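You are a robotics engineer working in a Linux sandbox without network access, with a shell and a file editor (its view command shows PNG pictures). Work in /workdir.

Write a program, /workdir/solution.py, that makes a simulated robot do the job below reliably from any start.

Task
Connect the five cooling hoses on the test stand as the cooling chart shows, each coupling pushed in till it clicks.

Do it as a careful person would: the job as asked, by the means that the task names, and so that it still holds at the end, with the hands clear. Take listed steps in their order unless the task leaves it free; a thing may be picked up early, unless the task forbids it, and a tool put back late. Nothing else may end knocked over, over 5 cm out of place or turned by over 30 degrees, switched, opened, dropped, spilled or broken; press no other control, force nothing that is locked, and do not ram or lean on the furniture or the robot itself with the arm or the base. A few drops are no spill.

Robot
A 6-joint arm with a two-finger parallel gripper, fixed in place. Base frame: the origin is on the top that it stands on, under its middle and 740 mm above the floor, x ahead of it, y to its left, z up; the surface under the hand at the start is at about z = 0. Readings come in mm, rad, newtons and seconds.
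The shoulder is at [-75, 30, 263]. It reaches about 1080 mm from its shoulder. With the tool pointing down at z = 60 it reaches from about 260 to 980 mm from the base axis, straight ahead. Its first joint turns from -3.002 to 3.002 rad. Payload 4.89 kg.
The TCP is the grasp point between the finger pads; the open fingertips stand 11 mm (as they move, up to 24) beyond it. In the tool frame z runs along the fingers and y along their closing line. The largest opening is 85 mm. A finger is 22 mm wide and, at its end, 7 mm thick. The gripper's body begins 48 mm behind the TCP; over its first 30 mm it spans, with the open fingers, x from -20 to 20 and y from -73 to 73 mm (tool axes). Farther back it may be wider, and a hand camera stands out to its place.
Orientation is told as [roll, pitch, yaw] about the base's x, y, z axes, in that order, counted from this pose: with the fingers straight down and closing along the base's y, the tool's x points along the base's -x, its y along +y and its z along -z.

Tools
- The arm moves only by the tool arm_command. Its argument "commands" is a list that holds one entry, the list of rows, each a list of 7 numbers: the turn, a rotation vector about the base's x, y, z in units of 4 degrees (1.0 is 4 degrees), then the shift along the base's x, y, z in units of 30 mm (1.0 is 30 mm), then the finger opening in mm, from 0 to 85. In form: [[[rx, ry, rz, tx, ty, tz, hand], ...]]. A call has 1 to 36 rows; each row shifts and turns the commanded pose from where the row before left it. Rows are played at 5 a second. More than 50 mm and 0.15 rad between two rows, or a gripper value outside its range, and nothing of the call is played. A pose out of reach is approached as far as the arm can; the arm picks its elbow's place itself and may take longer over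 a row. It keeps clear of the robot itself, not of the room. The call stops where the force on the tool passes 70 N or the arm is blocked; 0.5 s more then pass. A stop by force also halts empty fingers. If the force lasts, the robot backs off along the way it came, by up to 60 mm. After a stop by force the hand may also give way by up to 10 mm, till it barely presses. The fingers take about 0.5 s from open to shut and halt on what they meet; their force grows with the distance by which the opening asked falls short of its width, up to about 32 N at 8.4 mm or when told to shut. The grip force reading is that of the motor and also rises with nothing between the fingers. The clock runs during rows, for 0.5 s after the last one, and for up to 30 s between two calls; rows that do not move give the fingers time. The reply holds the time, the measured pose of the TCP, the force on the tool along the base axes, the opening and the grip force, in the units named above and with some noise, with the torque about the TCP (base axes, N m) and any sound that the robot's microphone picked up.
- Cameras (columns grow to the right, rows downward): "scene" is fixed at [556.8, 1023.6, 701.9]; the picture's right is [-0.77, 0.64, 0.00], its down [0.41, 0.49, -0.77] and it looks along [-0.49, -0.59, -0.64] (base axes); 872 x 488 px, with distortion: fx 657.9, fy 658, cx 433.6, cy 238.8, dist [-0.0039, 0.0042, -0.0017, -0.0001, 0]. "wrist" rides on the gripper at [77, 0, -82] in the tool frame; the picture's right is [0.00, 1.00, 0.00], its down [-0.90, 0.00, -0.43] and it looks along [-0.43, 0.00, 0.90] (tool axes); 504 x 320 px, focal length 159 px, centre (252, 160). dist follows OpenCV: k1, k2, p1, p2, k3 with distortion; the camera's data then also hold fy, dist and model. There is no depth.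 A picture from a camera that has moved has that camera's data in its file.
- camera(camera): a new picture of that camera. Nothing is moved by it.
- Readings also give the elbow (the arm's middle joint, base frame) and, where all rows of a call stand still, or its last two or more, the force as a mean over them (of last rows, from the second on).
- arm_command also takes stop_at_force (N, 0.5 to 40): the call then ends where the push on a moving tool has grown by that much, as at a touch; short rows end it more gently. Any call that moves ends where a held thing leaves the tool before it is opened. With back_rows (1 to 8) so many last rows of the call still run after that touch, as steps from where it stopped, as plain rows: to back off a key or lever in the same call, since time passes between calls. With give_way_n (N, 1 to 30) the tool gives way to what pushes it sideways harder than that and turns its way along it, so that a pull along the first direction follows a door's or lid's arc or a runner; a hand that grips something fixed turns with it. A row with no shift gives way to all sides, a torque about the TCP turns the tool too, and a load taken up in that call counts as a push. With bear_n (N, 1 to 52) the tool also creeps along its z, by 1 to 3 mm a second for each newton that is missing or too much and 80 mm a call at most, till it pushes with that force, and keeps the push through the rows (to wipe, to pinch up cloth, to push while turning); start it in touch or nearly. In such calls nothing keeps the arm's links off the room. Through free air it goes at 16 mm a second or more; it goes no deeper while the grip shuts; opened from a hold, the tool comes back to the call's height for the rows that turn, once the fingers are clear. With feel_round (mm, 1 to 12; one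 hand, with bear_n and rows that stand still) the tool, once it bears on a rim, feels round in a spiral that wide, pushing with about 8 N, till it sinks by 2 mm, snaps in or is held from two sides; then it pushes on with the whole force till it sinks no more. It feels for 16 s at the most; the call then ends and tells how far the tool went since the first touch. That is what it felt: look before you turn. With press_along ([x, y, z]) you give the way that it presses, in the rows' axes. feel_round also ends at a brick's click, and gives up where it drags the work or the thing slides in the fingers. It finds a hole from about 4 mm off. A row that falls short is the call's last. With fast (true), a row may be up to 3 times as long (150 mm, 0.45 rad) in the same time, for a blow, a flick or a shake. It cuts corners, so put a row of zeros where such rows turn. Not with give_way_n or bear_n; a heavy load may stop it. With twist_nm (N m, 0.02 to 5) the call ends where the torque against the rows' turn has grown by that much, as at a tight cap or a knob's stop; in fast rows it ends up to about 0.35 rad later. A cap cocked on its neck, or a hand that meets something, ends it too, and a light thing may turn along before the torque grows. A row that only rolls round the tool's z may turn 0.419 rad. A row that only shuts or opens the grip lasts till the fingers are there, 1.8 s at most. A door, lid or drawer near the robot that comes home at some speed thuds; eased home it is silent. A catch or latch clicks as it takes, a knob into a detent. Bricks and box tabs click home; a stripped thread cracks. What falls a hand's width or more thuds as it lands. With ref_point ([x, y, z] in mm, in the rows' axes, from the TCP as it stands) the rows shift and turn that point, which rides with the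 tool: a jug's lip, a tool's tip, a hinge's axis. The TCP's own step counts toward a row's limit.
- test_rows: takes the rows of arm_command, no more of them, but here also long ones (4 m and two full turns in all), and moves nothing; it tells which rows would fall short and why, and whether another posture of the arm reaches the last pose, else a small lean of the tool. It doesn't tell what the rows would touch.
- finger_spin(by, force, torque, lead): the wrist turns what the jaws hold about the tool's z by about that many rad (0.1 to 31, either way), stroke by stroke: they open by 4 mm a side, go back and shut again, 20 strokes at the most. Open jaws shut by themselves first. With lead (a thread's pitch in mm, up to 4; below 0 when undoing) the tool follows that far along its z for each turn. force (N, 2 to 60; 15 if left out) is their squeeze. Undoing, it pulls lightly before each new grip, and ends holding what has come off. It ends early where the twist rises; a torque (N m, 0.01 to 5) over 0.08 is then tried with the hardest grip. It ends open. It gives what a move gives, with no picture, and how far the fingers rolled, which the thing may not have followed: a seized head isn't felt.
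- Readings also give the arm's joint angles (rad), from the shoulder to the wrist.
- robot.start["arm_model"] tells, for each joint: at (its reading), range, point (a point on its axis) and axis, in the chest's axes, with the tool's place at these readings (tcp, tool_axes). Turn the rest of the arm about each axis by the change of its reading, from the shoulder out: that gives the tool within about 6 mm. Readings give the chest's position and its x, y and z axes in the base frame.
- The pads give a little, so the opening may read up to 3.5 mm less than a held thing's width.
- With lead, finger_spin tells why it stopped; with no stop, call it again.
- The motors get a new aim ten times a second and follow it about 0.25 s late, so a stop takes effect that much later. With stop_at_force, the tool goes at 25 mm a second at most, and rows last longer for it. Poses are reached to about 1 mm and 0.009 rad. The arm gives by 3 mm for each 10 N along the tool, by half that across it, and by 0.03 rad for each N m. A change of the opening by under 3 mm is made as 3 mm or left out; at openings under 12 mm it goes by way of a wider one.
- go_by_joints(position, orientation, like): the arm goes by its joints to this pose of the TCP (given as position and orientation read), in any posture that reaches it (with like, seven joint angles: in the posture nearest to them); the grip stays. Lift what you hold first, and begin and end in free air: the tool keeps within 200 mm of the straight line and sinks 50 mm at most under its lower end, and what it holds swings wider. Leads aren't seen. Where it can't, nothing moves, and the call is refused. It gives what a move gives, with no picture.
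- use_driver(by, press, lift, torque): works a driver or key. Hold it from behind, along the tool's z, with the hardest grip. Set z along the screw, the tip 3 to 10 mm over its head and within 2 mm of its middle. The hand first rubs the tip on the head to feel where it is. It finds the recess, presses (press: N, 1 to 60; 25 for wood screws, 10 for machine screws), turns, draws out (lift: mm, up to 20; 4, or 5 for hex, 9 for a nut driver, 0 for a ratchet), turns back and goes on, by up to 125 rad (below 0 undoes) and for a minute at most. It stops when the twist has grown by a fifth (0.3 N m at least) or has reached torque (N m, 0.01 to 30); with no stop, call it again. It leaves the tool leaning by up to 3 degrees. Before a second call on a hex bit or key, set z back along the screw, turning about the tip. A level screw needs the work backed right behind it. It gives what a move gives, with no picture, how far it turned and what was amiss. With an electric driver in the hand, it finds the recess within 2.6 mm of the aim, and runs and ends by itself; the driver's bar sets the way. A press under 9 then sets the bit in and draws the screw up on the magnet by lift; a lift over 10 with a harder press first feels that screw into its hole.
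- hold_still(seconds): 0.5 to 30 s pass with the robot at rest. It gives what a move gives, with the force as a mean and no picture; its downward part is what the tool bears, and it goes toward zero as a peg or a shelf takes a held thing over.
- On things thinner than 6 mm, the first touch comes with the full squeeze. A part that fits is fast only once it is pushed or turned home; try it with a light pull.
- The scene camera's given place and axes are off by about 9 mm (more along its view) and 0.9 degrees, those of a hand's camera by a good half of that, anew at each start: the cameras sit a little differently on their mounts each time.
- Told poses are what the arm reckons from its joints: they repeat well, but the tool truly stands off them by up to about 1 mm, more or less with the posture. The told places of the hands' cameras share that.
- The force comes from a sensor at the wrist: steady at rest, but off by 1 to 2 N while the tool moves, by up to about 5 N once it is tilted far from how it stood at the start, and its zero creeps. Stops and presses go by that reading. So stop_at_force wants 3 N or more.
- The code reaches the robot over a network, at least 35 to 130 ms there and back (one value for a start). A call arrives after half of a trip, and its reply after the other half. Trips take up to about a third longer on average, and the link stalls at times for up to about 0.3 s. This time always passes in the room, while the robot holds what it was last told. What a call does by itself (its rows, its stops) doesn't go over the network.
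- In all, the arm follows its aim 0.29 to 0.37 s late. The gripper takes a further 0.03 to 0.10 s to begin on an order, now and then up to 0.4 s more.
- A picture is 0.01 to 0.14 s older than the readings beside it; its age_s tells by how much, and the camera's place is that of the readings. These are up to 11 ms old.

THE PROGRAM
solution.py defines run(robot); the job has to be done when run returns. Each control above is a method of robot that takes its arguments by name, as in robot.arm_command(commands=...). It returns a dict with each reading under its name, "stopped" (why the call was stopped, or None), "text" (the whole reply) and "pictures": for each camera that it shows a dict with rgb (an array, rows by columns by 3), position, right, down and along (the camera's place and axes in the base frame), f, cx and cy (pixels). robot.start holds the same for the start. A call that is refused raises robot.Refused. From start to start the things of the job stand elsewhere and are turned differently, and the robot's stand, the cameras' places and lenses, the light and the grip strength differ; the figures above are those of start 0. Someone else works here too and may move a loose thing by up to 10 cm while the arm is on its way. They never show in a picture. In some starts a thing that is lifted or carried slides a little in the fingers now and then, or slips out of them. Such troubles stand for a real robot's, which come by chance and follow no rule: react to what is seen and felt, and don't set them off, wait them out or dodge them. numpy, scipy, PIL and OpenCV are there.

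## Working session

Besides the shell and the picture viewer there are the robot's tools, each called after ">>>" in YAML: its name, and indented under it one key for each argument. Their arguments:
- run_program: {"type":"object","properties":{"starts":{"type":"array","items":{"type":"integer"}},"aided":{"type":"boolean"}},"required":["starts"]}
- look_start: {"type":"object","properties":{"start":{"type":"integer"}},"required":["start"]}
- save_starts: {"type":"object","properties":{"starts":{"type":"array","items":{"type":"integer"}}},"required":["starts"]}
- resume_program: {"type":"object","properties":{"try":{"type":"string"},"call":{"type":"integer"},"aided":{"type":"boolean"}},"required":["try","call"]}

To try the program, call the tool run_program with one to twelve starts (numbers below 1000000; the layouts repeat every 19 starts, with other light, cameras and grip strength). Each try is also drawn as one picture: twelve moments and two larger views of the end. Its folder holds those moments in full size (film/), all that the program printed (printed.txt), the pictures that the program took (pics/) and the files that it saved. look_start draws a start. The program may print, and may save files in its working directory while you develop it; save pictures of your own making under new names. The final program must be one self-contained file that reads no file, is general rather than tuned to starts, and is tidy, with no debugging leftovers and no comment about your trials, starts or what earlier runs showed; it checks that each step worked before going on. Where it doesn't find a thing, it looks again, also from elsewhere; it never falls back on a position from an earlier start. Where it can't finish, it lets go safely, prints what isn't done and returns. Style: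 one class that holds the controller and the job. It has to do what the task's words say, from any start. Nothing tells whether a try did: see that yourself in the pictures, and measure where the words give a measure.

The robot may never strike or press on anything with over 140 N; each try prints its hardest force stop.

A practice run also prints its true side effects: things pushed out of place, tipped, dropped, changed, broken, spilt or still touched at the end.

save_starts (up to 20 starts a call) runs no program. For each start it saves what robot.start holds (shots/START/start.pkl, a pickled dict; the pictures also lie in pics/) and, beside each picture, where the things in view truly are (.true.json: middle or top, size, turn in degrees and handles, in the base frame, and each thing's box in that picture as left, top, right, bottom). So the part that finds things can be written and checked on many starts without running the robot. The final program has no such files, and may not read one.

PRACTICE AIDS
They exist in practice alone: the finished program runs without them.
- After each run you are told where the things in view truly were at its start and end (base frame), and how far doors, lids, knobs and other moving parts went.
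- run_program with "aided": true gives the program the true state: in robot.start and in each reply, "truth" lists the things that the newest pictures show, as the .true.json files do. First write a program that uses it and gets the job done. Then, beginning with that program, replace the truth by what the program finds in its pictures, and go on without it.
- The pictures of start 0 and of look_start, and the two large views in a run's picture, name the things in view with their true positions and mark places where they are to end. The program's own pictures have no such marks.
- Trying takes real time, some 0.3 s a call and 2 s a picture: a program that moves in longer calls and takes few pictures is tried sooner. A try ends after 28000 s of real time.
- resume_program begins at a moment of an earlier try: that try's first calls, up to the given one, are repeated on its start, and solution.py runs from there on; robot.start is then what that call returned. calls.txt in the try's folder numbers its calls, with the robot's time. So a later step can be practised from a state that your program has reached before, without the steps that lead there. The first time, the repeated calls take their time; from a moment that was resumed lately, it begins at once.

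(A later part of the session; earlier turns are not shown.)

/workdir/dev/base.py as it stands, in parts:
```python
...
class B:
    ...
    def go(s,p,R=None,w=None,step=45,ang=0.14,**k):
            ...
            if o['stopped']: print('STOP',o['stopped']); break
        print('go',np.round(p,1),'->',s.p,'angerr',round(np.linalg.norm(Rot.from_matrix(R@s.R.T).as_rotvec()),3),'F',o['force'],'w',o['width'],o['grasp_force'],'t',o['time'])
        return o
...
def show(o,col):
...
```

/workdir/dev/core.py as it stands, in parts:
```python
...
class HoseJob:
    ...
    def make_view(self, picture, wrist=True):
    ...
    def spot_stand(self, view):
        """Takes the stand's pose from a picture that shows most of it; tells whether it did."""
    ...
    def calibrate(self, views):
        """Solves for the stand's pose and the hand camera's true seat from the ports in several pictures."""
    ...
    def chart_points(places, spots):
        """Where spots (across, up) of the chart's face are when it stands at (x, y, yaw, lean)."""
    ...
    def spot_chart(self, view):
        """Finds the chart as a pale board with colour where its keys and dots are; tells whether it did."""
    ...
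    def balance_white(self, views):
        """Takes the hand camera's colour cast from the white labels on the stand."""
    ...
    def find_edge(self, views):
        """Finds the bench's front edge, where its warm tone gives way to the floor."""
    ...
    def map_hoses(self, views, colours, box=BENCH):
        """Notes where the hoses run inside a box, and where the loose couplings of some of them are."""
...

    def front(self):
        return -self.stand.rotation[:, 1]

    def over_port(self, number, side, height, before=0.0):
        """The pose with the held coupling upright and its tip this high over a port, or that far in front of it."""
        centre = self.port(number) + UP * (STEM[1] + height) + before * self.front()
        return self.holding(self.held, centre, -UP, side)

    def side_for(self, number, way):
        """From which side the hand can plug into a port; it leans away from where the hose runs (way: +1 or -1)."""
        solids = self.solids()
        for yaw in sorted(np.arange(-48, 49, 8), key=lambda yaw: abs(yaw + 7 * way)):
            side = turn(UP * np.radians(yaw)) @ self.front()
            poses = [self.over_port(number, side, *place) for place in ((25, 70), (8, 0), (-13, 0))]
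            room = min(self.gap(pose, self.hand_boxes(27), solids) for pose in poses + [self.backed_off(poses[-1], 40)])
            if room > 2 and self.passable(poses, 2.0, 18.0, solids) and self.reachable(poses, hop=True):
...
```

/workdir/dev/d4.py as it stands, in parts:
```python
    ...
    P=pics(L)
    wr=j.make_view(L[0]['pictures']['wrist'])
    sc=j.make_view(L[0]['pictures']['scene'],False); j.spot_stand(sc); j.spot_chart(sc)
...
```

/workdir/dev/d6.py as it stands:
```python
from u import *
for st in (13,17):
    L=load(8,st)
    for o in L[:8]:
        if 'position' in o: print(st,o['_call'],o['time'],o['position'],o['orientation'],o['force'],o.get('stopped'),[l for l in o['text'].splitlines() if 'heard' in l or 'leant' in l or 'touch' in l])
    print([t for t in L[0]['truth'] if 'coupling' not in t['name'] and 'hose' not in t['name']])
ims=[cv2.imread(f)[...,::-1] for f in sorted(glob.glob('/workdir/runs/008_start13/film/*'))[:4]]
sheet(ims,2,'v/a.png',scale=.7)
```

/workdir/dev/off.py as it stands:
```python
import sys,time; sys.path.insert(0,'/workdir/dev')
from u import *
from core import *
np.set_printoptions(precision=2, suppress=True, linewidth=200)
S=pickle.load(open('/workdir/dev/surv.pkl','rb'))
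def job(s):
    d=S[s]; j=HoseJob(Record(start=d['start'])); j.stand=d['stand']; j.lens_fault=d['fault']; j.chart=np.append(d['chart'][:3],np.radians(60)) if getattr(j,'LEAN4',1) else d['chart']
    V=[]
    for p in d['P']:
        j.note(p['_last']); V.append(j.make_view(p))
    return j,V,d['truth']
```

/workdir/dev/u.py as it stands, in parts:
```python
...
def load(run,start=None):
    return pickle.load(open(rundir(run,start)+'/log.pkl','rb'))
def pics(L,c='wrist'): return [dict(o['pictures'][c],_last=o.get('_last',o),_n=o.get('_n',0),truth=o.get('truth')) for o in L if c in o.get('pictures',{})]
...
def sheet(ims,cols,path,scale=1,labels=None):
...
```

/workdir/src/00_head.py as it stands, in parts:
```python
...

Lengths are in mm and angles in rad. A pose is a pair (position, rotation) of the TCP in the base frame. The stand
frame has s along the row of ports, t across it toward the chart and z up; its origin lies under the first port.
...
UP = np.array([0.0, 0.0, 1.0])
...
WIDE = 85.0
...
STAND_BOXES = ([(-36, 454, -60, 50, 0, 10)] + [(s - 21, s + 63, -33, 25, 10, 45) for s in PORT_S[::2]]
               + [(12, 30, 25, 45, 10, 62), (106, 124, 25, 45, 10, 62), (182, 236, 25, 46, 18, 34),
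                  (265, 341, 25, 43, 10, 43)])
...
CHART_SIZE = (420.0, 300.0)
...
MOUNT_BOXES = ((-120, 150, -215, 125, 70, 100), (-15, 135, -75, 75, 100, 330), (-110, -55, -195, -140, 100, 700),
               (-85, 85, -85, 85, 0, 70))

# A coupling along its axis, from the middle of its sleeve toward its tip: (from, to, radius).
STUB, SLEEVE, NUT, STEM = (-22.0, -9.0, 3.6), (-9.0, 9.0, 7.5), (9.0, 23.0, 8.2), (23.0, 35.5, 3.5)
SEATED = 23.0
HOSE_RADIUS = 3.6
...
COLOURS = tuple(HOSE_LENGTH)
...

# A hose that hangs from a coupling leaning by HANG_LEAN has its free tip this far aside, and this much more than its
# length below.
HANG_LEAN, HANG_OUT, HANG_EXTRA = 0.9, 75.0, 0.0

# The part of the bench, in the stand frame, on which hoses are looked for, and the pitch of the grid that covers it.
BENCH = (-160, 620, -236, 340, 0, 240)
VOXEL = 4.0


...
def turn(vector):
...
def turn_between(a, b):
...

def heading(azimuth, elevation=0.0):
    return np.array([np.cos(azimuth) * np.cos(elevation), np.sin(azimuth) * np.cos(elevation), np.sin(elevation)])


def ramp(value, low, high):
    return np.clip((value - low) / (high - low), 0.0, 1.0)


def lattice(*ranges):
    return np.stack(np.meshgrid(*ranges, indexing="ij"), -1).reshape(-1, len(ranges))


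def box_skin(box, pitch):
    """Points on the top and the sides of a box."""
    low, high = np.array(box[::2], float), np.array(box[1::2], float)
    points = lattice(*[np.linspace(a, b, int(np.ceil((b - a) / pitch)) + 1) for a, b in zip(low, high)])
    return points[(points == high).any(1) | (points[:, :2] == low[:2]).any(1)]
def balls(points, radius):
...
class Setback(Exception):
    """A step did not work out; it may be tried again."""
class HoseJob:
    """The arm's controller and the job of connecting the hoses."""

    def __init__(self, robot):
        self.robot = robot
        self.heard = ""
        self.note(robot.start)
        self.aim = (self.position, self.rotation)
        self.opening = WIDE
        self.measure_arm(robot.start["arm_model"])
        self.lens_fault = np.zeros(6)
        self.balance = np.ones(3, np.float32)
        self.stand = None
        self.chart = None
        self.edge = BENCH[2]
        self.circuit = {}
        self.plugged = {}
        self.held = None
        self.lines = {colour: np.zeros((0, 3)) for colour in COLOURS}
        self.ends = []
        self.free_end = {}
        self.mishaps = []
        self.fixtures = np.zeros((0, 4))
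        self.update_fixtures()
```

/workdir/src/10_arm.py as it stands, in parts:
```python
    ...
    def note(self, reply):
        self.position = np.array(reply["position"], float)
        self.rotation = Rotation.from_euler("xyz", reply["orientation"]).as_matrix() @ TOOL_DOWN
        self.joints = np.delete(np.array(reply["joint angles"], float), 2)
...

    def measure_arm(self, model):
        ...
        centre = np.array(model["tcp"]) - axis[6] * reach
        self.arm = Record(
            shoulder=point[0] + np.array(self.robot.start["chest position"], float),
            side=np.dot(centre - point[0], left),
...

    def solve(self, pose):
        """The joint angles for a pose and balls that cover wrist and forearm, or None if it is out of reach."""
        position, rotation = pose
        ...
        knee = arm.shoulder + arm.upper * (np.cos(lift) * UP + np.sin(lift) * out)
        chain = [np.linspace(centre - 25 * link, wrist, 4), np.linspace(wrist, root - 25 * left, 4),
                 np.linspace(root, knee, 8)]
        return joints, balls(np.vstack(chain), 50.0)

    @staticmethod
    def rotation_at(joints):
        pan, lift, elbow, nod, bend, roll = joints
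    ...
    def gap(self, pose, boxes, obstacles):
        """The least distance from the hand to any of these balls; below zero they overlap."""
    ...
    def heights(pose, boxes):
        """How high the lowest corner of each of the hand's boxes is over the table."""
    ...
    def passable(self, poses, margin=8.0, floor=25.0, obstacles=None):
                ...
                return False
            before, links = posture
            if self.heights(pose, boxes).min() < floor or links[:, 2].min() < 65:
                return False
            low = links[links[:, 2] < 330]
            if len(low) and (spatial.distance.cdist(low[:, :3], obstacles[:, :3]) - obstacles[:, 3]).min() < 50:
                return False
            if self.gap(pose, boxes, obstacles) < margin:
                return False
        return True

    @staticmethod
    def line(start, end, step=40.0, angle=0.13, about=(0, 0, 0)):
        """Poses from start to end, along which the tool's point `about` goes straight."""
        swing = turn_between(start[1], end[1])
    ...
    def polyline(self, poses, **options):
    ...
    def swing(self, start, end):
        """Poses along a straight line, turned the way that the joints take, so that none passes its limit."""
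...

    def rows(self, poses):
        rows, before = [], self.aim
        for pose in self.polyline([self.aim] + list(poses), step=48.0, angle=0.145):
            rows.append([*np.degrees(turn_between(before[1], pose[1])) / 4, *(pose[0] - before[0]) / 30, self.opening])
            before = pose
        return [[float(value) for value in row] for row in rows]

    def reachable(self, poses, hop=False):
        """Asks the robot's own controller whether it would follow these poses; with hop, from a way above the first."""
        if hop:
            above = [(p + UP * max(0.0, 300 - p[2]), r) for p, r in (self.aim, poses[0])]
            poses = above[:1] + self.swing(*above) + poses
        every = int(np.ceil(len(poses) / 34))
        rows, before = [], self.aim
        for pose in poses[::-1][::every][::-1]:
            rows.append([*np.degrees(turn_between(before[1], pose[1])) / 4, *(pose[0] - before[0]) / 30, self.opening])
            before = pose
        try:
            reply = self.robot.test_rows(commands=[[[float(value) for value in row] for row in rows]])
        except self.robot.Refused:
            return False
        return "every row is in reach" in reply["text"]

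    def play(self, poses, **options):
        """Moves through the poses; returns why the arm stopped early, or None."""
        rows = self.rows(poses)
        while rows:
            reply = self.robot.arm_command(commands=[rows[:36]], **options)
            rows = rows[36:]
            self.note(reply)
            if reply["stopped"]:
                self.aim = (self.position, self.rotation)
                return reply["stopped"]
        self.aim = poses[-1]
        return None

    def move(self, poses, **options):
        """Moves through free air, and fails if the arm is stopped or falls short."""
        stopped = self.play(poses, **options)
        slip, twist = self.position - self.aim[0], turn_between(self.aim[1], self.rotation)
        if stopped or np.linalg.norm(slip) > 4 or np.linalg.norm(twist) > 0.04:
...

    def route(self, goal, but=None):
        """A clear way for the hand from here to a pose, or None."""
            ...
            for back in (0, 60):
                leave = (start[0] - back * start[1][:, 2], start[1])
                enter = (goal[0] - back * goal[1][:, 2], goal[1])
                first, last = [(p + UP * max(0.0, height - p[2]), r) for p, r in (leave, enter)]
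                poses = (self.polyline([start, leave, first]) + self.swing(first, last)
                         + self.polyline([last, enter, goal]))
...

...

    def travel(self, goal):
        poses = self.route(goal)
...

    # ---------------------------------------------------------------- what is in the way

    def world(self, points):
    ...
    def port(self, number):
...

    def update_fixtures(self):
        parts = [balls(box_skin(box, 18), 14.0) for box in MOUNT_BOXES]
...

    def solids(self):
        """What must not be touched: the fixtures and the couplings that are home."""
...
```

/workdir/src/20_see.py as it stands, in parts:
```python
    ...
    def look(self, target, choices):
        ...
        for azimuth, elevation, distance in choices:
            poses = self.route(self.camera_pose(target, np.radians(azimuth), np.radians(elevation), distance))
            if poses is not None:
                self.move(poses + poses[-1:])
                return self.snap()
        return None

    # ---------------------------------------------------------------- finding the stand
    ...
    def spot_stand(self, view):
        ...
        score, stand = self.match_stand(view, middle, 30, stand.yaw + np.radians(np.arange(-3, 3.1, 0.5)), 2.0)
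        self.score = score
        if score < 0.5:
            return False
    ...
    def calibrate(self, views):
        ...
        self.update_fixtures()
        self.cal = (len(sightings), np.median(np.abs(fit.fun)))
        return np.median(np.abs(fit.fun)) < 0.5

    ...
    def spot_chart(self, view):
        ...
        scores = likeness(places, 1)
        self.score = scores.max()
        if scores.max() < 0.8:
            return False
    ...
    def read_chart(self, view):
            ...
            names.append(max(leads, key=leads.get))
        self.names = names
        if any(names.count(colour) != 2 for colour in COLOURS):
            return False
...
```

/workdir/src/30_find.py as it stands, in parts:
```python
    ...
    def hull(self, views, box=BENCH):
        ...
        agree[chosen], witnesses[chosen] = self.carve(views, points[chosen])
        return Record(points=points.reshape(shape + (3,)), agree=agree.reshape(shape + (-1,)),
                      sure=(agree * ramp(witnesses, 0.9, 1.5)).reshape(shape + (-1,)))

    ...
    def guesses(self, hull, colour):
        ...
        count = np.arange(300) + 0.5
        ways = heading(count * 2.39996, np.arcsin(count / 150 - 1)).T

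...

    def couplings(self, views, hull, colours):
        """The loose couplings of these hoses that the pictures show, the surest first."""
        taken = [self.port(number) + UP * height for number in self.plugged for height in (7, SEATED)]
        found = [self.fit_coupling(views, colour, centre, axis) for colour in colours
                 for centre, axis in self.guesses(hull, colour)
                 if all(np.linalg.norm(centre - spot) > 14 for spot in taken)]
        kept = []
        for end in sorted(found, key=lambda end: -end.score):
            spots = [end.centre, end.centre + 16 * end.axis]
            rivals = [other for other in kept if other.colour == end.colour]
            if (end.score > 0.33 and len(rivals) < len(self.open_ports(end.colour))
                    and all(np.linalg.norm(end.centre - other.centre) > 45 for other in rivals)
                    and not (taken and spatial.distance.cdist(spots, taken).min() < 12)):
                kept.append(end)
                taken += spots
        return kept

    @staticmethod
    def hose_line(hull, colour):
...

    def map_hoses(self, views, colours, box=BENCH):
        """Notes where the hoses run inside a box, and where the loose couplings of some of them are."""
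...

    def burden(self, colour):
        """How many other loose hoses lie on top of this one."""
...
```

View /workdir/v/a.png

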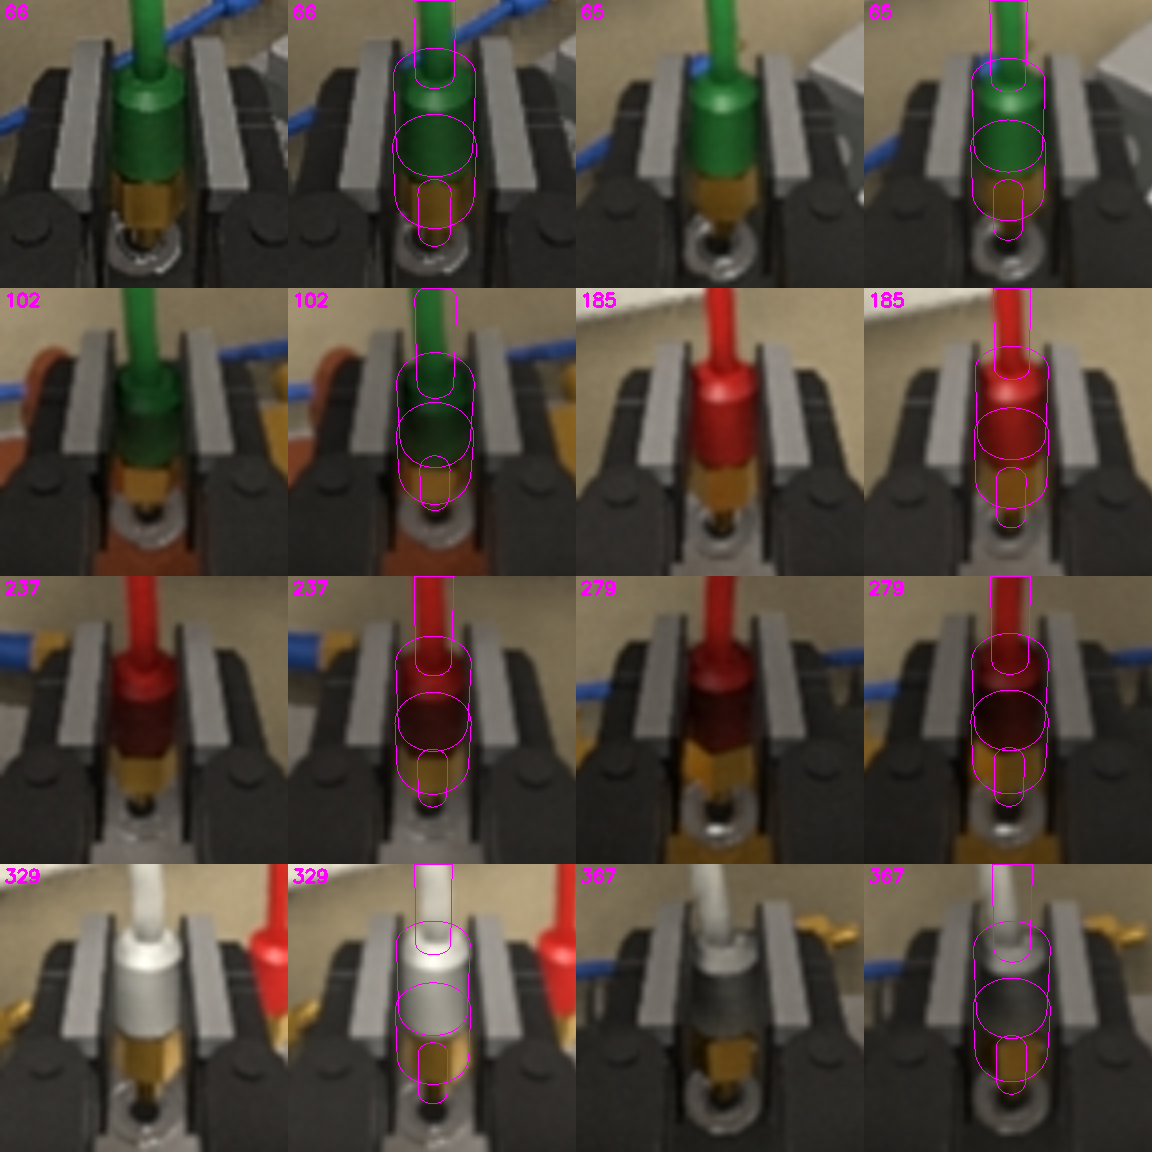

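```bash
cd /workdir; python3 dev/d6.py >/dev/null; cat > dev/d7.py <<'E'
from off import *
for s in sorted(S):
    st=S[s]['start']; c=[t for t in st['truth'] if t['name']=='cooling chart'][0]
    j,V,T=job(s); yaw=np.radians(c['yaw']); 
    yaw=j.stand.yaw+((yaw-j.stand.yaw+np.pi/2)%np.pi-np.pi/2)
    foot=np.array(c['centre'][:2])-96.5*heading(yaw+np.pi/2)[:2]
    P=j.chart_points([*foot,yaw,np.radians(60)],lattice(np.linspace(-210,210,43),np.linspace(0,300,31)))
    pans=np.radians(np.arange(-100,20,2))+(j.stand.yaw>1)*np.radians(115)
    d=[(np.linalg.norm(P[:,None]-(j.arm.shoulder+np.outer([100,130,158],heading(p+np.pi/2))),axis=2).min()-60) for p in pans]
    print(s,'gap %.0f at pan %.0f'%(min(d),np.degrees(pans[np.argmin(d)])),'start pan %.0f'%np.degrees(st['joint angles'][0]),'true foot',foot.round(),'est',j.chart[:2].round(), 'leant' if any('leant' in o.get('text','') for o in load(7 if s in (0,2,4,6,7,10) else 8,s)) else '')
E
python3 dev/d7.py
```

```text
Traceback (most recent call last):
  File "/workdir/dev/d7.py", line 3, in <module>
    st=S[s]['start']; c=[t for t in st['truth'] if t['name']=='cooling chart'][0]
                        ~~~~~~~~~~~~~~~~~~~~~~~~~~~~~~~~~~~~~~~~~~~~~~~~~~~~~~^^^
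IndexError: list index out of range
```

View /workdir/v/a.png

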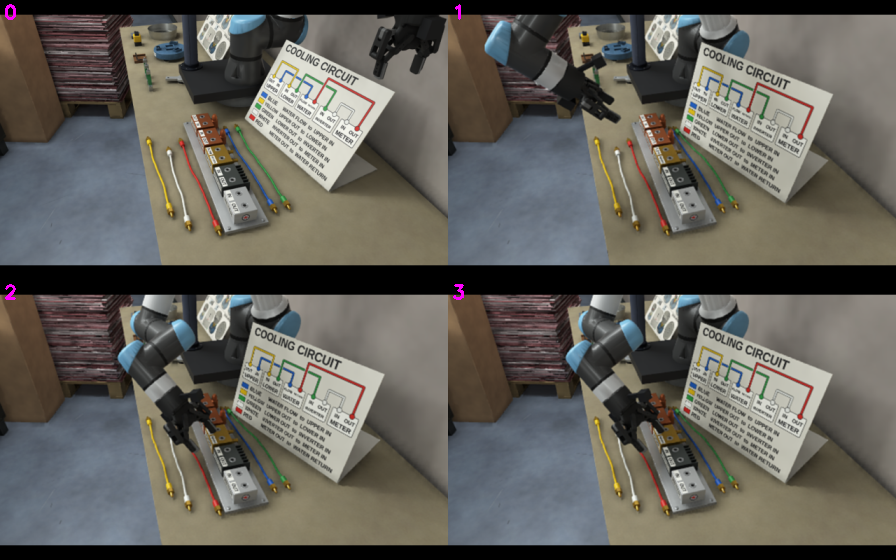

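```bash
cd /workdir; cat > dev/d7.py <<'E'
from off import *
for s in sorted(S):
    st=S[s]['start']; L=load(7 if s in (0,2,4,6,7,10) else 8,s)
    c=[t for o in L for t in (o.get('truth') or []) if t['name']=='cooling chart']
    j,V,T=job(s)
    if c:
        c=c[0]; yaw=np.radians(c['yaw']); 
        yaw=j.stand.yaw+((yaw-j.stand.yaw+np.pi/2)%np.pi-np.pi/2)
        foot=np.array(c['centre'][:2])-96.5*heading(yaw+np.pi/2)[:2]
    else: foot,yaw=j.chart[:2],j.chart[2]
    P=j.chart_points([*foot,yaw,np.radians(60)],lattice(np.linspace(-210,210,43),np.linspace(0,300,31)))
    pans=np.radians(np.arange(-100,20,2))+(j.stand.yaw>1)*np.radians(115)
    d=[(np.linalg.norm(P[:,None]-(j.arm.shoulder+np.outer([100,130,158],heading(p+np.pi/2))),axis=2).min()-60) for p in pans]
    print(s,bool(c),'gap %.0f at pan %.0f'%(min(d),np.degrees(pans[np.argmin(d)])),'start pan %.0f'%np.degrees(st['joint angles'][0]),'true foot',foot.round(),'est',j.chart[:2].round(), 'leant' if any('leant' in o.get('text','') for o in L) else '')
E
python3 dev/d7.py
```

```text
0 True gap 199 at pan 15 start pan 77 true foot [370. 390.] est [368. 392.] 
1 True gap 81 at pan -50 start pan -45 true foot [477.  46.] est [478.  46.] 
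2 True gap 10 at pan -52 start pan -84 true foot [458.  13.] est [455.  11.] 
3 True gap 41 at pan -64 start pan -57 true foot [494. -26.] est [493. -29.] 
4 True gap 25 at pan -34 start pan -79 true foot [399.  62.] est [400.  62.] 
6 True gap 228 at pan 15 start pan 51 true foot [374. 350.] est [376. 354.] 
7 True gap 80 at pan -64 start pan -29 true foot [543.  13.] est [543.  13.] 
8 True gap 10 at pan -50 start pan -11 true foot [420. -19.] est [418. -20.] 
9 True gap 98 at pan -62 start pan -89 true foot [516. -16.] est [515. -17.] 
10 True gap 13 at pan -68 start pan -94 true foot [513.  -4.] est [514.  -5.] 
11 True gap 61 at pan -44 start pan -5 true foot [417.  16.] est [417.  16.] 
12 True gap 98 at pan -66 start pan -78 true foot [539. -19.] est [539. -21.] 
13 True gap -59 at pan -48 start pan -1 true foot [396.   2.] est [440.  -9.] leant
14 True gap 51 at pan -40 start pan -69 true foot [419.  45.] est [418.  44.] 
15 True gap 71 at pan -50 start pan -25 true foot [459.  25.] est [459.  26.] 
16 True gap 26 at pan -64 start pan -56 true foot [475. -41.] est [476. -42.] 
17 True gap -11 at pan -42 start pan -1 true foot [413.  18.] est [428.  15.] leant
18 True gap 27 at pan -58 start pan -61 true foot [484.  14.] est [484.  11.] 
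```

```bash
cd /workdir; cat > dev/rp.py <<'E'
from off import *
def replay(run,st):
    """calibrated job from a run's log; returns job, log, wrist pictures"""
    L=load(run,st); j=HoseJob(Record(start=L[0])); P=pics(L)
    j.circuit={'blue':[1,4],'yellow':[0,2],'green':[3,6],'white':[7,8],'red':[5,9]}
    sc=j.make_view(L[0]['pictures']['scene'],False); j.spot_stand(sc); j.spot_chart(sc)
    VV=[view(j,p) for p in P[1:9]]
    j.spot_stand(VV[0]); j.calibrate(VV[1:7]); j.balance_white(VV[1:7]); j.spot_chart(view(j,P[8]))
    return j,L,P
def view(j,p):
    j.note(p['_last']); return j.make_view(p)
CC={'blue':(0,80,255),'yellow':(255,230,0),'green':(0,200,0),'white':(255,255,255),'red':(255,0,0)}
def plan(j,k=.7):
    im=np.full((int(620*k),int(820*k),3),60,np.uint8); f=lambda p:(int((p[0]+180)*k),int((360-p[1])*k))
    for p in j.on_stand(j.fixtures[:,:3]): cv2.circle(im,f(p),0,(110,110,110),-1)
    for c,pts in j.lines.items():
        for p in j.on_stand(pts): cv2.circle(im,f(p),1,CC[c],-1)
    for e in j.ends: cv2.line(im,f(j.on_stand(e.centre-9*e.axis)),f(j.on_stand(e.centre+35*e.axis)),(255,0,255),2)
    return im
E
cat > dev/d8.py <<'E'
from rp import *
ims=[]
for st,rngs in ((5,((26,43),(143,160))),(9,((26,43),(290,307)))):
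    j,L,P=replay(9,st)
    for a,b in rngs:
        if (st,a)==(9,290): j.plugged={3:'green',6:'green',5:'red',9:'red'}
        V=[view(j,p) for p in P if a<=p['_n']<=b]; j.find_edge(V); t=time.time()
        j.map_hoses(V,[c for c in COLOURS if not j.is_done(c)]); print(len(V),time.time()-t,j.edge); ims.append(plan(j))
        w=j.on_stand(j.lines['white']); print(np.histogram(w[:,2],np.arange(0,250,20))[0])
sheet(ims,2,'v/a.png')
E
python3 dev/d8.py
```

```text
6 13.56746506690979 -216.0
[550  70  32   9  76  18   4   0   0   0   0   0]
6 12.906003475189209 -216.0
[509  61  33  11  70  17   6   0   0   0   0   0]
6 13.12230396270752 -216.0
[239  42   0  14  21   1   0   0   0   0   0   0]
6 10.588040828704834 -216.0
[153  27   0  13   6   0   0   0   0   0   0   0]
```

View /workdir/v/a.png

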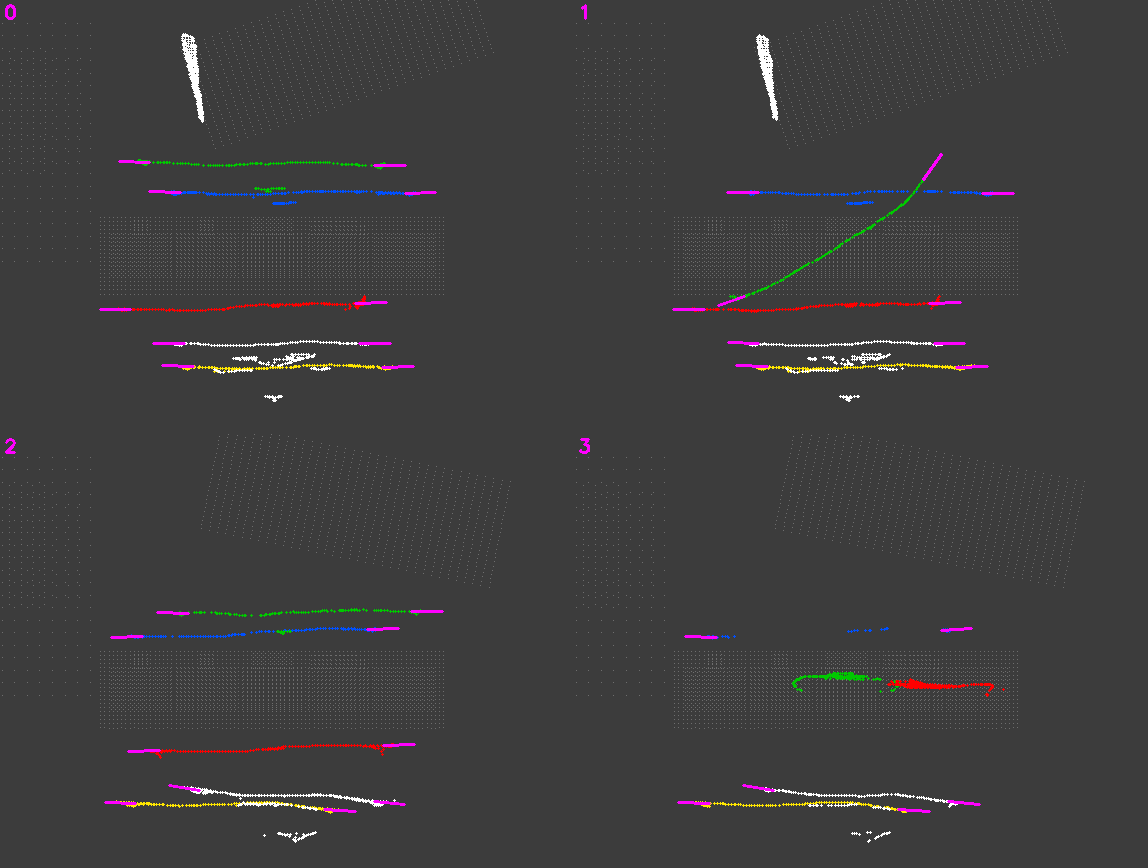

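```bash
cd /workdir; cp -r src dev/src_v1; python3 - <<'E'
import re
def sub(path, old, new, count=1):
    s=open(path).read(); assert old in s, (path, old); open(path,'w').write(s.replace(old,new,count))
H='src/00_head.py'
sub(H,'''               (-85, 85, -85, 85, 0, 70))
''','''               (-85, 85, -85, 85, 0, 70))

# The housings of shoulder and elbow end in balls beside the plane of the arm: (how far to its left, radius).
SHOULDER_BALL, ELBOW_BALL = (158.0, 60.0), (147.0, 55.0)
''')
sub(H,'''# A hose that hangs from a coupling leaning by HANG_LEAN has its free tip this far aside, and this much more than its
# length below.
HANG_LEAN, HANG_OUT, HANG_EXTRA = 0.9, 75.0, 0.0

# The part of the bench, in the stand frame, on which hoses are looked for, and the pitch of the grid that covers it.
BENCH = (-160, 620, -236, 340, 0, 240)
VOXEL = 4.0
''','''# A hose that hangs from a coupling leaning by HANG_LEAN has its free tip this far aside, and this much less than its
# length below.
HANG_LEAN, HANG_OUT, HANG_SHORT = 0.9, 130.0, 48.0

# Where a tip feels for a port's bore, in turn: (away from the hand, sideways).
POKES = ((0.8, 0), (3.3, 0), (-1.7, 0), (5.8, 0), (-4.2, 0), (2, 2.3), (2, -2.3), (-0.6, 2.3), (-0.6, -2.3),
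         (8.3, 0), (-6.7, 0))

# The part of the bench, in the stand frame, on which hoses are looked for, the pitch of the grid that covers it, and
# the t of the wall behind it.
BENCH = (-160, 620, -236, 340, 0, 240)
VOXEL = 4.0
WALL = 465.0

# How many setbacks one hose may have before it is left.
PATIENCE = 7
''')
sub(H,'''def heading(azimuth, elevation=0.0):
    return np.array([np.cos(azimuth) * np.cos(elevation), np.sin(azimuth) * np.cos(elevation), np.sin(elevation)])
''','''def heading(azimuth, elevation=0.0):
    level = np.cos(elevation)
    return np.stack(np.broadcast_arrays(np.cos(azimuth) * level, np.sin(azimuth) * level, np.sin(elevation)), -1)


def shifted(pose, offset):
    return pose[0] + offset, pose[1]


def backed_off(pose, distance):
    return shifted(pose, -distance * pose[1][:, 2])


def raised_to(pose, height):
    return shifted(pose, UP * max(height - pose[0][2], 0.0))
''')
s=open(H).read(); i=s.index('    def __init__(self, robot):')
open(H,'w').write(s[:i]+'''    def __init__(self, robot):
        self.robot = robot
        self.heard = ""
        self.note(robot.start)
        self.aim = (self.position, self.rotation)
        self.came = []
        self.opening = WIDE
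        self.arm = self.measure_arm(robot.start["arm_model"])
        self.pan_range = (-np.pi, np.pi)

        self.lens_fault = np.zeros(6)
        self.balance = np.ones(3, np.float32)
        camera = self.make_view(robot.start["pictures"]["wrist"])
        self.camera_on_tool = (self.rotation.T @ (camera.position - self.position), self.rotation.T @ camera.rotation)

        self.stand = None
        self.chart = None
        self.chart_home = None
        self.edge = BENCH[2]
        self.mount = np.vstack([balls(box_skin(box, 18), 14.0) for box in MOUNT_BOXES])
        self.fixtures = self.mount

        self.circuit = {}
        self.plugged = {}
        self.lines = {colour: np.zeros((0, 3)) for colour in COLOURS}
        self.ends = []
        self.free_end = {}
        self.held = None
        self.way_back = []
        self.working_on = []
        self.setbacks = dict.fromkeys(COLOURS, 0)
        self.tried = []
''')
A='src/10_arm.py'
sub(A,'        self.arm = Record(\n','        return Record(\n')
sub(A,'"""The joint angles for a pose and balls that cover wrist and forearm, or None if it is out of reach."""','"""The joint angles for a pose and balls that cover wrist, forearm and elbow, or None if it is out of reach."""')
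sub(A,'''        chain = [np.linspace(centre - 25 * link, wrist, 4), np.linspace(wrist, root - 25 * left, 4),
                 np.linspace(root, knee, 8)]
        return joints, balls(np.vstack(chain), 50.0)
''','''        chain = [np.linspace(centre - 20 * link, wrist, 4), np.linspace(wrist, root - 20 * left, 4),
                 np.linspace(root, knee, 8)]
        return joints, np.vstack([balls(np.vstack(chain), 42.0), [*(knee + ELBOW_BALL[0] * left), ELBOW_BALL[1]]])
''')
sub(A,'''            before, links = posture
            if self.heights(pose, boxes).min() < floor or links[:, 2].min() < 65:
                return False
            low = links[links[:, 2] < 330]
            if len(low) and (spatial.distance.cdist(low[:, :3], obstacles[:, :3]) - obstacles[:, 3]).min() < 50:
                return False
            if self.gap(pose, boxes, obstacles) < margin:
                return False
        return True
''','''            before, links = posture
            if not self.pan_range[0] < before[0] < self.pan_range[1] or self.heights(pose, boxes).min() < floor:
                return False
            _, t, z = self.on_stand(links[:, :3]).T
            if (t + links[:, 3]).max() > WALL - 12 or (z - links[:, 3] < np.where(t > self.edge - 45, 18, 0)).any():
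                return False
            low = links[z < 330]
            if len(low) and (spatial.distance.cdist(low[:, :3], obstacles[:, :3]) - obstacles[:, 3]).min() < 50:
                return False
            if self.gap(pose, boxes, obstacles) < margin:
                return False
        return True
''')
s=open(A).read(); i=s.index('    def rows(self, poses):'); k=s.index('    def route(self')
s=s[:i]+'''    def rows(self, poses):
        """The command that takes the tool from its present aim through these poses."""
        rows = [[*np.degrees(turn_between(a[1], b[1])) / 4, *(b[0] - a[0]) / 30, self.opening]
                for a, b in zip([self.aim] + poses, poses)]
        return [np.array(rows).tolist()]

    def reachable(self, poses, hop=False):
        """Asks the robot's own controller whether it would follow these poses; with hop, from a way above the first."""
        if hop:
            above = [raised_to(pose, 300) for pose in (self.aim, poses[0])]
            poses = above[:1] + self.swing(*above) + poses
        every = int(np.ceil(len(poses) / 34))
        try:
            reply = self.robot.test_rows(commands=self.rows(poses[::-1][::every][::-1]))
        except self.robot.Refused:
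            return False
        return "every row is in reach" in reply["text"]

    def play(self, poses, **options):
        """Moves through the poses, noting the way it came; returns why the arm stopped early, or None."""
        poses = self.polyline([self.aim] + list(poses), step=48.0, angle=0.145)
        self.came = [self.aim]
        while poses:
            part, poses = poses[:36], poses[36:]
            try:
                reply = self.robot.arm_command(commands=self.rows(part), **options)
            except self.robot.Refused as refusal:
                return str(refusal)
            self.note(reply)
            misses = [np.linalg.norm(p - self.position) + 100 * np.linalg.norm(turn_between(r, self.rotation))
                      for p, r in part]
            if reply["stopped"] or "short" in reply["text"]:
                self.came += part[:int(np.argmin(misses))]
                self.aim = (self.position, self.rotation)
                return reply["stopped"] or "it fell short"
            self.came += part
            self.aim = part[-1]
        return None

    def move(self, poses, **options):
        """Moves through free air; if the arm is stopped on the way, it comes back and the move fails."""
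        stopped = self.play(poses, **options)
        slip, twist = self.position - self.aim[0], turn_between(self.aim[1], self.rotation)
        if stopped or np.linalg.norm(slip) > 4 or np.linalg.norm(twist) > 0.04:
            self.play(self.came[::-1])
            raise Setback(f"a move ended early ({stopped or 'it fell short'})")
        self.aim = (self.aim[0] + 0.3 * slip, turn(0.3 * twist) @ self.aim[1])

    def set_opening(self, opening):
        self.opening = float(opening)
        self.play([self.aim])

'''+s[k:]
s=s.replace('''                leave = (start[0] - back * start[1][:, 2], start[1])
                enter = (goal[0] - back * goal[1][:, 2], goal[1])
                first, last = [(p + UP * max(0.0, height - p[2]), r) for p, r in (leave, enter)]
''','''                leave, enter = backed_off(start, back), backed_off(goal, back)
                first, last = raised_to(leave, height), raised_to(enter, height)
''')
i=s.index('    def travel(self'); k=s.index('    # ---------------------------------------------------------------- what is in the way')
s=s[:i]+'''    def travel(self, goal, but=None):
        """Brings the hand to rest at a pose if there is a clear way; tells whether there was."""
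        poses = self.route(goal, but)
        if poses is not None:
            self.move(poses + poses[-1:])
        return poses is not None

'''+s[k:]
i=s.index('    def update_fixtures(self'); k=s.index('    def solids(self')
s=s[:i]+'''    def front(self):
        return -self.stand.rotation[:, 1]

    def update_fixtures(self):
        """Covers the robot's mount, the stand and the chart with balls; an unseen chart may be anywhere behind."""
        parts = [self.mount] + [balls(self.world(box_skin(box, 6)), 0.0) for box in STAND_BOXES]
        if self.chart is None:
            parts.append(balls(self.world(box_skin((-40, 520, 150, WALL, 0, 260), 20)), 15.0))
        else:
            width, height = CHART_SIZE
            face = lattice(np.linspace(-width / 2, width / 2, 36), np.linspace(0, height, 26))
            parts.append(balls(self.chart_points(self.chart, face), 7.0 + face[:, 1] / 40))
        self.fixtures = np.vstack(parts)

'''+s[k:]
open(A,'w').write(s)

V='src/20_see.py'
sub(V,'''            poses = self.route(self.camera_pose(target, np.radians(azimuth), np.radians(elevation), distance))
            if poses is not None:
                self.move(poses + poses[-1:])
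                return self.snap()
        return None
''','''            if self.travel(self.camera_pose(target, np.radians(azimuth), np.radians(elevation), distance)):
                return self.snap()
        return None

    def look_at(self, s, t, azimuth, elevation, distance, z=0.0):
        """A picture of a place in the stand frame, from about this direction, or None."""
        return self.look(self.world([s, t, z]),
                         [(azimuth * share, elevation + tilt, distance + back) for back in (0, 40, 90)
                          for share, tilt in ((1, 0), (1, -10 if elevation > 60 else 10), (0.5, 0))])

    def look_round(self, places):
        """Pictures of all these places that the arm can show."""
        self.opening = WIDE
        return [view for view in (self.look_at(*place) for place in places) if view is not None]
''')
sub(V,'        self.score = score\n','')
sub(V,'        self.cal = (len(sightings), np.median(np.abs(fit.fun)))\n','')
sub(V,'        self.score = scores.max()\n','')
sub(V,'        self.names = names\n','')
F='src/30_find.py'
sub(F,'np.arcsin(count / 150 - 1)).T','np.arcsin(count / 150 - 1))')
s=open(F).read(); i=s.index('    def couplings(self'); k=s.index('    @staticmethod\n    def hose_line')
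s=s[:i]+'''    def couplings(self, views, hull, colours):
        """The loose couplings of these hoses that the pictures show, the surest first."""
        taken = [self.port(number) + UP * height for number in self.plugged for height in (7, SEATED)]
        found = [self.fit_coupling(views, colour, centre, axis) for colour in colours
                 for centre, axis in self.guesses(hull, colour)
                 if all(np.linalg.norm(centre - spot) > 14 for spot in taken)]
        kept = []
        for end in sorted(found, key=lambda end: -end.score):
            spots = [end.centre, end.centre + 16 * end.axis]
            rivals = [other for other in kept if other.colour == end.colour]
            if (end.score > 0.33 and len(rivals) < max(len(self.open_ports(end.colour)), 1)
                    and all(np.linalg.norm(end.centre - other.centre) > 45 for other in rivals)
                    and not (taken and spatial.distance.cdist(spots, taken).min() < 12)):
                kept.append(end)
                taken += spots
        return kept

'''+s[k:]
i=s.index('    def map_hoses(self'); k=s.index('    def burden(self')
s=s[:i]+'''    def traced(self, colour, points):
        """Of the points that look like a hose, the run that joins its couplings, or that hangs on its one coupling."""
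        anchors = ([end.centre - 12 * end.axis for end in self.ends if end.colour == colour]
                   + [self.port(number) + UP * (SEATED + 12) for number in self.plugged if self.plugged[number] == colour])
        if not anchors or not len(points):
            return points
        points = np.vstack(anchors[:2] + [points])
        hops = spatial.distance.cdist(points, points)
        if len(anchors) == 1:
            labels = sparse.csgraph.connected_components(hops < 16)[1]
            return points[labels == labels[0]]
        before = sparse.csgraph.dijkstra(hops ** 2 + 9, indices=0, return_predecessors=True)[1]
        run, at = [], 1
        while at:
            hop = hops[at, before[at]]
            run.append(np.linspace(points[at], points[before[at]], int(hop / 3) + 2)[:-1 if hop < 60 else 1])
            at = before[at]
        return np.vstack(run)

    def map_hoses(self, views, colours, box=BENCH):
        """Notes where the hoses run inside a box, and where the loose couplings of some of them are."""
        def inside(points):
            local = self.on_stand(points)
            return ((local > box[::2]) & (local < box[1::2])).all(-1)

        hull = self.hull(views, box)
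        found = self.couplings(views, hull, colours)
        self.ends = found + [end for end in self.ends if end.colour not in colours and self.open_ports(end.colour)]
        for colour, points in self.lines.items():
            self.lines[colour] = self.traced(colour, np.vstack([points[~inside(points)], self.hose_line(hull, colour)]))
        return found

'''+s[k:]
open(F,'w').write(s)
E
cat > dev/d9.py <<'E'
from u import *
import collections,re
c=collections.Counter()
for d in sorted(glob.glob('/workdir/runs/00[2-69]*')):
    try: L=pickle.load(open(d+'/log.pkl','rb'))
    except Exception as e: continue
    for o in L:
        for l in o.get('text','').splitlines():
            k=l.split(':')[0]
            if k in ('time','position','orientation','force','mean force','torque','width','grasp_force','joint angles','elbow','chest position','chest axes') or l.startswith('joints allow'): continue
            c[(o['_call'],re.sub(r'[-\d.]+','#',l)[:200],bool(o.get('stopped')))]+=1
for k,v in c.most_common(): print(v,k)
E
python3 dev/d9.py
```

```text
Traceback (most recent call last):
  File "/workdir/dev/d9.py", line 11, in <module>
    c[(o['_call'],re.sub(r'[-\d.]+','#',l)[:200],bool(o.get('stopped')))]+=1
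       ~^^^^^^^^^
KeyError: '_call'
```

```bash
cd /workdir; sed -i "s/o\['_call'\]/o.get('_call')/" dev/d9.py; python3 dev/d9.py | head -30 | cut -c1-300
```

```text
158 ('camera', 'taken', False)
144 ('test_rows', 'every row is in reach', False)
104 (None, 'taken', False)
19 (None, 'stops so far: #, the hardest at # N', False)
18 (None, 'out of reach, approached as far as the arm can: row # (row #: joint # at its end (# is at the shoulder); short by # mm and # rad)', False)
9 ('arm_command', "stopped in row #: the force on the tool changed by as much as was asked; the commanded pose now lies on the row's line, as far along as the tool got", True)
6 ('arm_command', 'heard: snap', False)
2 ('arm_command', 'the upper arm leant on something, up to # N', True)
2 ('arm_command', 'hardest press of base, trunk or arm so far: # N', True)
2 ('arm_command', 'stops so far: #', True)
2 ('arm_command', 'stopped in row #: the arm was blocked (upper arm on something outside); the commanded pose is now the measured one', True)
2 ('arm_command', 'hardest press of base, trunk or arm so far: # N', False)
2 ('arm_command', 'stops so far: #', False)
1 (None, 'stops so far: #, the hardest at # N', True)
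1 (None, 'stopped in row #: the force on the tool passed its limit at # N (the readings are from after the stop); the commanded pose is now the measured one', True)
1 (None, "stopped in row #: the force on the tool changed by as much as was asked; the commanded pose now lies on the row's line, as far along as the tool got", True)
1 (None, 'stopped in row #: the held thing left the tool; the commanded pose is now the measured one', True)
1 (None, 'heard: snap', False)
1 ('arm_command', 'heard: thud', False)
```

```bash
cd /workdir; cat > dev/d9.py <<'E'
from u import *
for d in sorted(glob.glob('/workdir/runs/00[2-6]*')):
    try: L=pickle.load(open(d+'/log.pkl','rb'))
    except Exception as e: continue
    n=0
    for i,o in enumerate(L):
        if 'out of reach' in o.get('text','') and n<4:
            n+=1; print(d,i,[k for k in o if k.startswith('_') or k=='args'],o['position'],[l for l in o['text'].splitlines() if 'reach' in l or 'stopped' in l],o['stopped'])
            for q in L[i+1:i+3]:
                a=q.get('_args') or q.get('args') or {}
                print('   next',q.get('position'),np.sum(a['commands'][0],0)[3:6]*30 if 'commands' in a else list(q)[:20])
E
python3 dev/d9.py | head -20 | cut -c1-420
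```

```text
/workdir/runs/005_start5 40 [] [435.5, -313.7, 224.4] ['out of reach, approached as far as the arm can: row 23 (row 23: joint 6 at its end (1 is at the shoulder); short by 6.0 mm and 0.122 rad)'] None
   next [473.0, -239.0, 176.4] ['stopped', 'text', 'time', 'position', 'orientation', 'force', 'torque', 'width', 'grasp_force', 'joint angles', 'elbow', "joints allow a turn about the tool's z of", 'chest position', 'chest axes', 'truth', 'pictures']
   next None ['stopped', 'text', 'taken', 'truth', 'pictures', '_p', '_R']
/workdir/runs/005_start5 52 [] [529.4, -147.8, 150.2] ['out of reach, approached as far as the arm can: row 9 (row 9: joint 6 at its end (1 is at the shoulder); short by 3.0 mm and 0.07 rad)'] None
   next None ['stopped', 'text', 'taken', 'truth', 'pictures', '_p', '_R']
   next None ['stopped', 'text', 'taken', 'truth', 'pictures', '_p', '_R']
/workdir/runs/005_start5 55 [] [526.5, -153.5, 148.1] ['out of reach, approached as far as the arm can: row 1 (row 1: joint 6 at its end (1 is at the shoulder); short by 3.0 mm and 0.07 rad)'] None
   next None ['stopped', 'text', 'taken', 'truth', 'pictures', '_p', '_R']
   next None ['stopped', 'text', 'taken', 'truth', 'pictures', '_p', '_R']
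/workdir/runs/005_start5 58 [] [524.0, -156.3, 146.3] ['out of reach, approached as far as the arm can: row 1 (row 1: joint 6 at its end (1 is at the shoulder); short by 7.0 mm and 0.087 rad)'] None
   next [521.8, -159.0, 145.1] ['stopped', 'text', 'time', 'position', 'orientation', 'force', 'torque', 'width', 'grasp_force', 'joint angles', 'elbow', 'out of reach, approached as far as the arm can', "joints allow a turn about the tool's z of", 'chest position', 'chest axes', 'truth', 'pictures']
   next [520.3, -161.8, 143.3] ['stopped', 'text', 'time', 'position', 'orientation', 'force', 'torque', 'width', 'grasp_force', 'joint angles', 'elbow', 'out of reach, approached as far as the arm can', "joints allow a turn about the tool's z of", 'chest position', 'chest axes', 'truth', 'pictures']
/workdir/runs/006_start8 48 [] [755.3, -410.9, 146.5] ['out of reach, approached as far as the arm can: row 3 (row 3: joint 6 at its end (1 is at the shoulder); short by 1.0 mm and 0.105 rad)'] None
   next None ['stopped', 'text', 'taken', 'truth', 'pictures', '_p', '_R']
```

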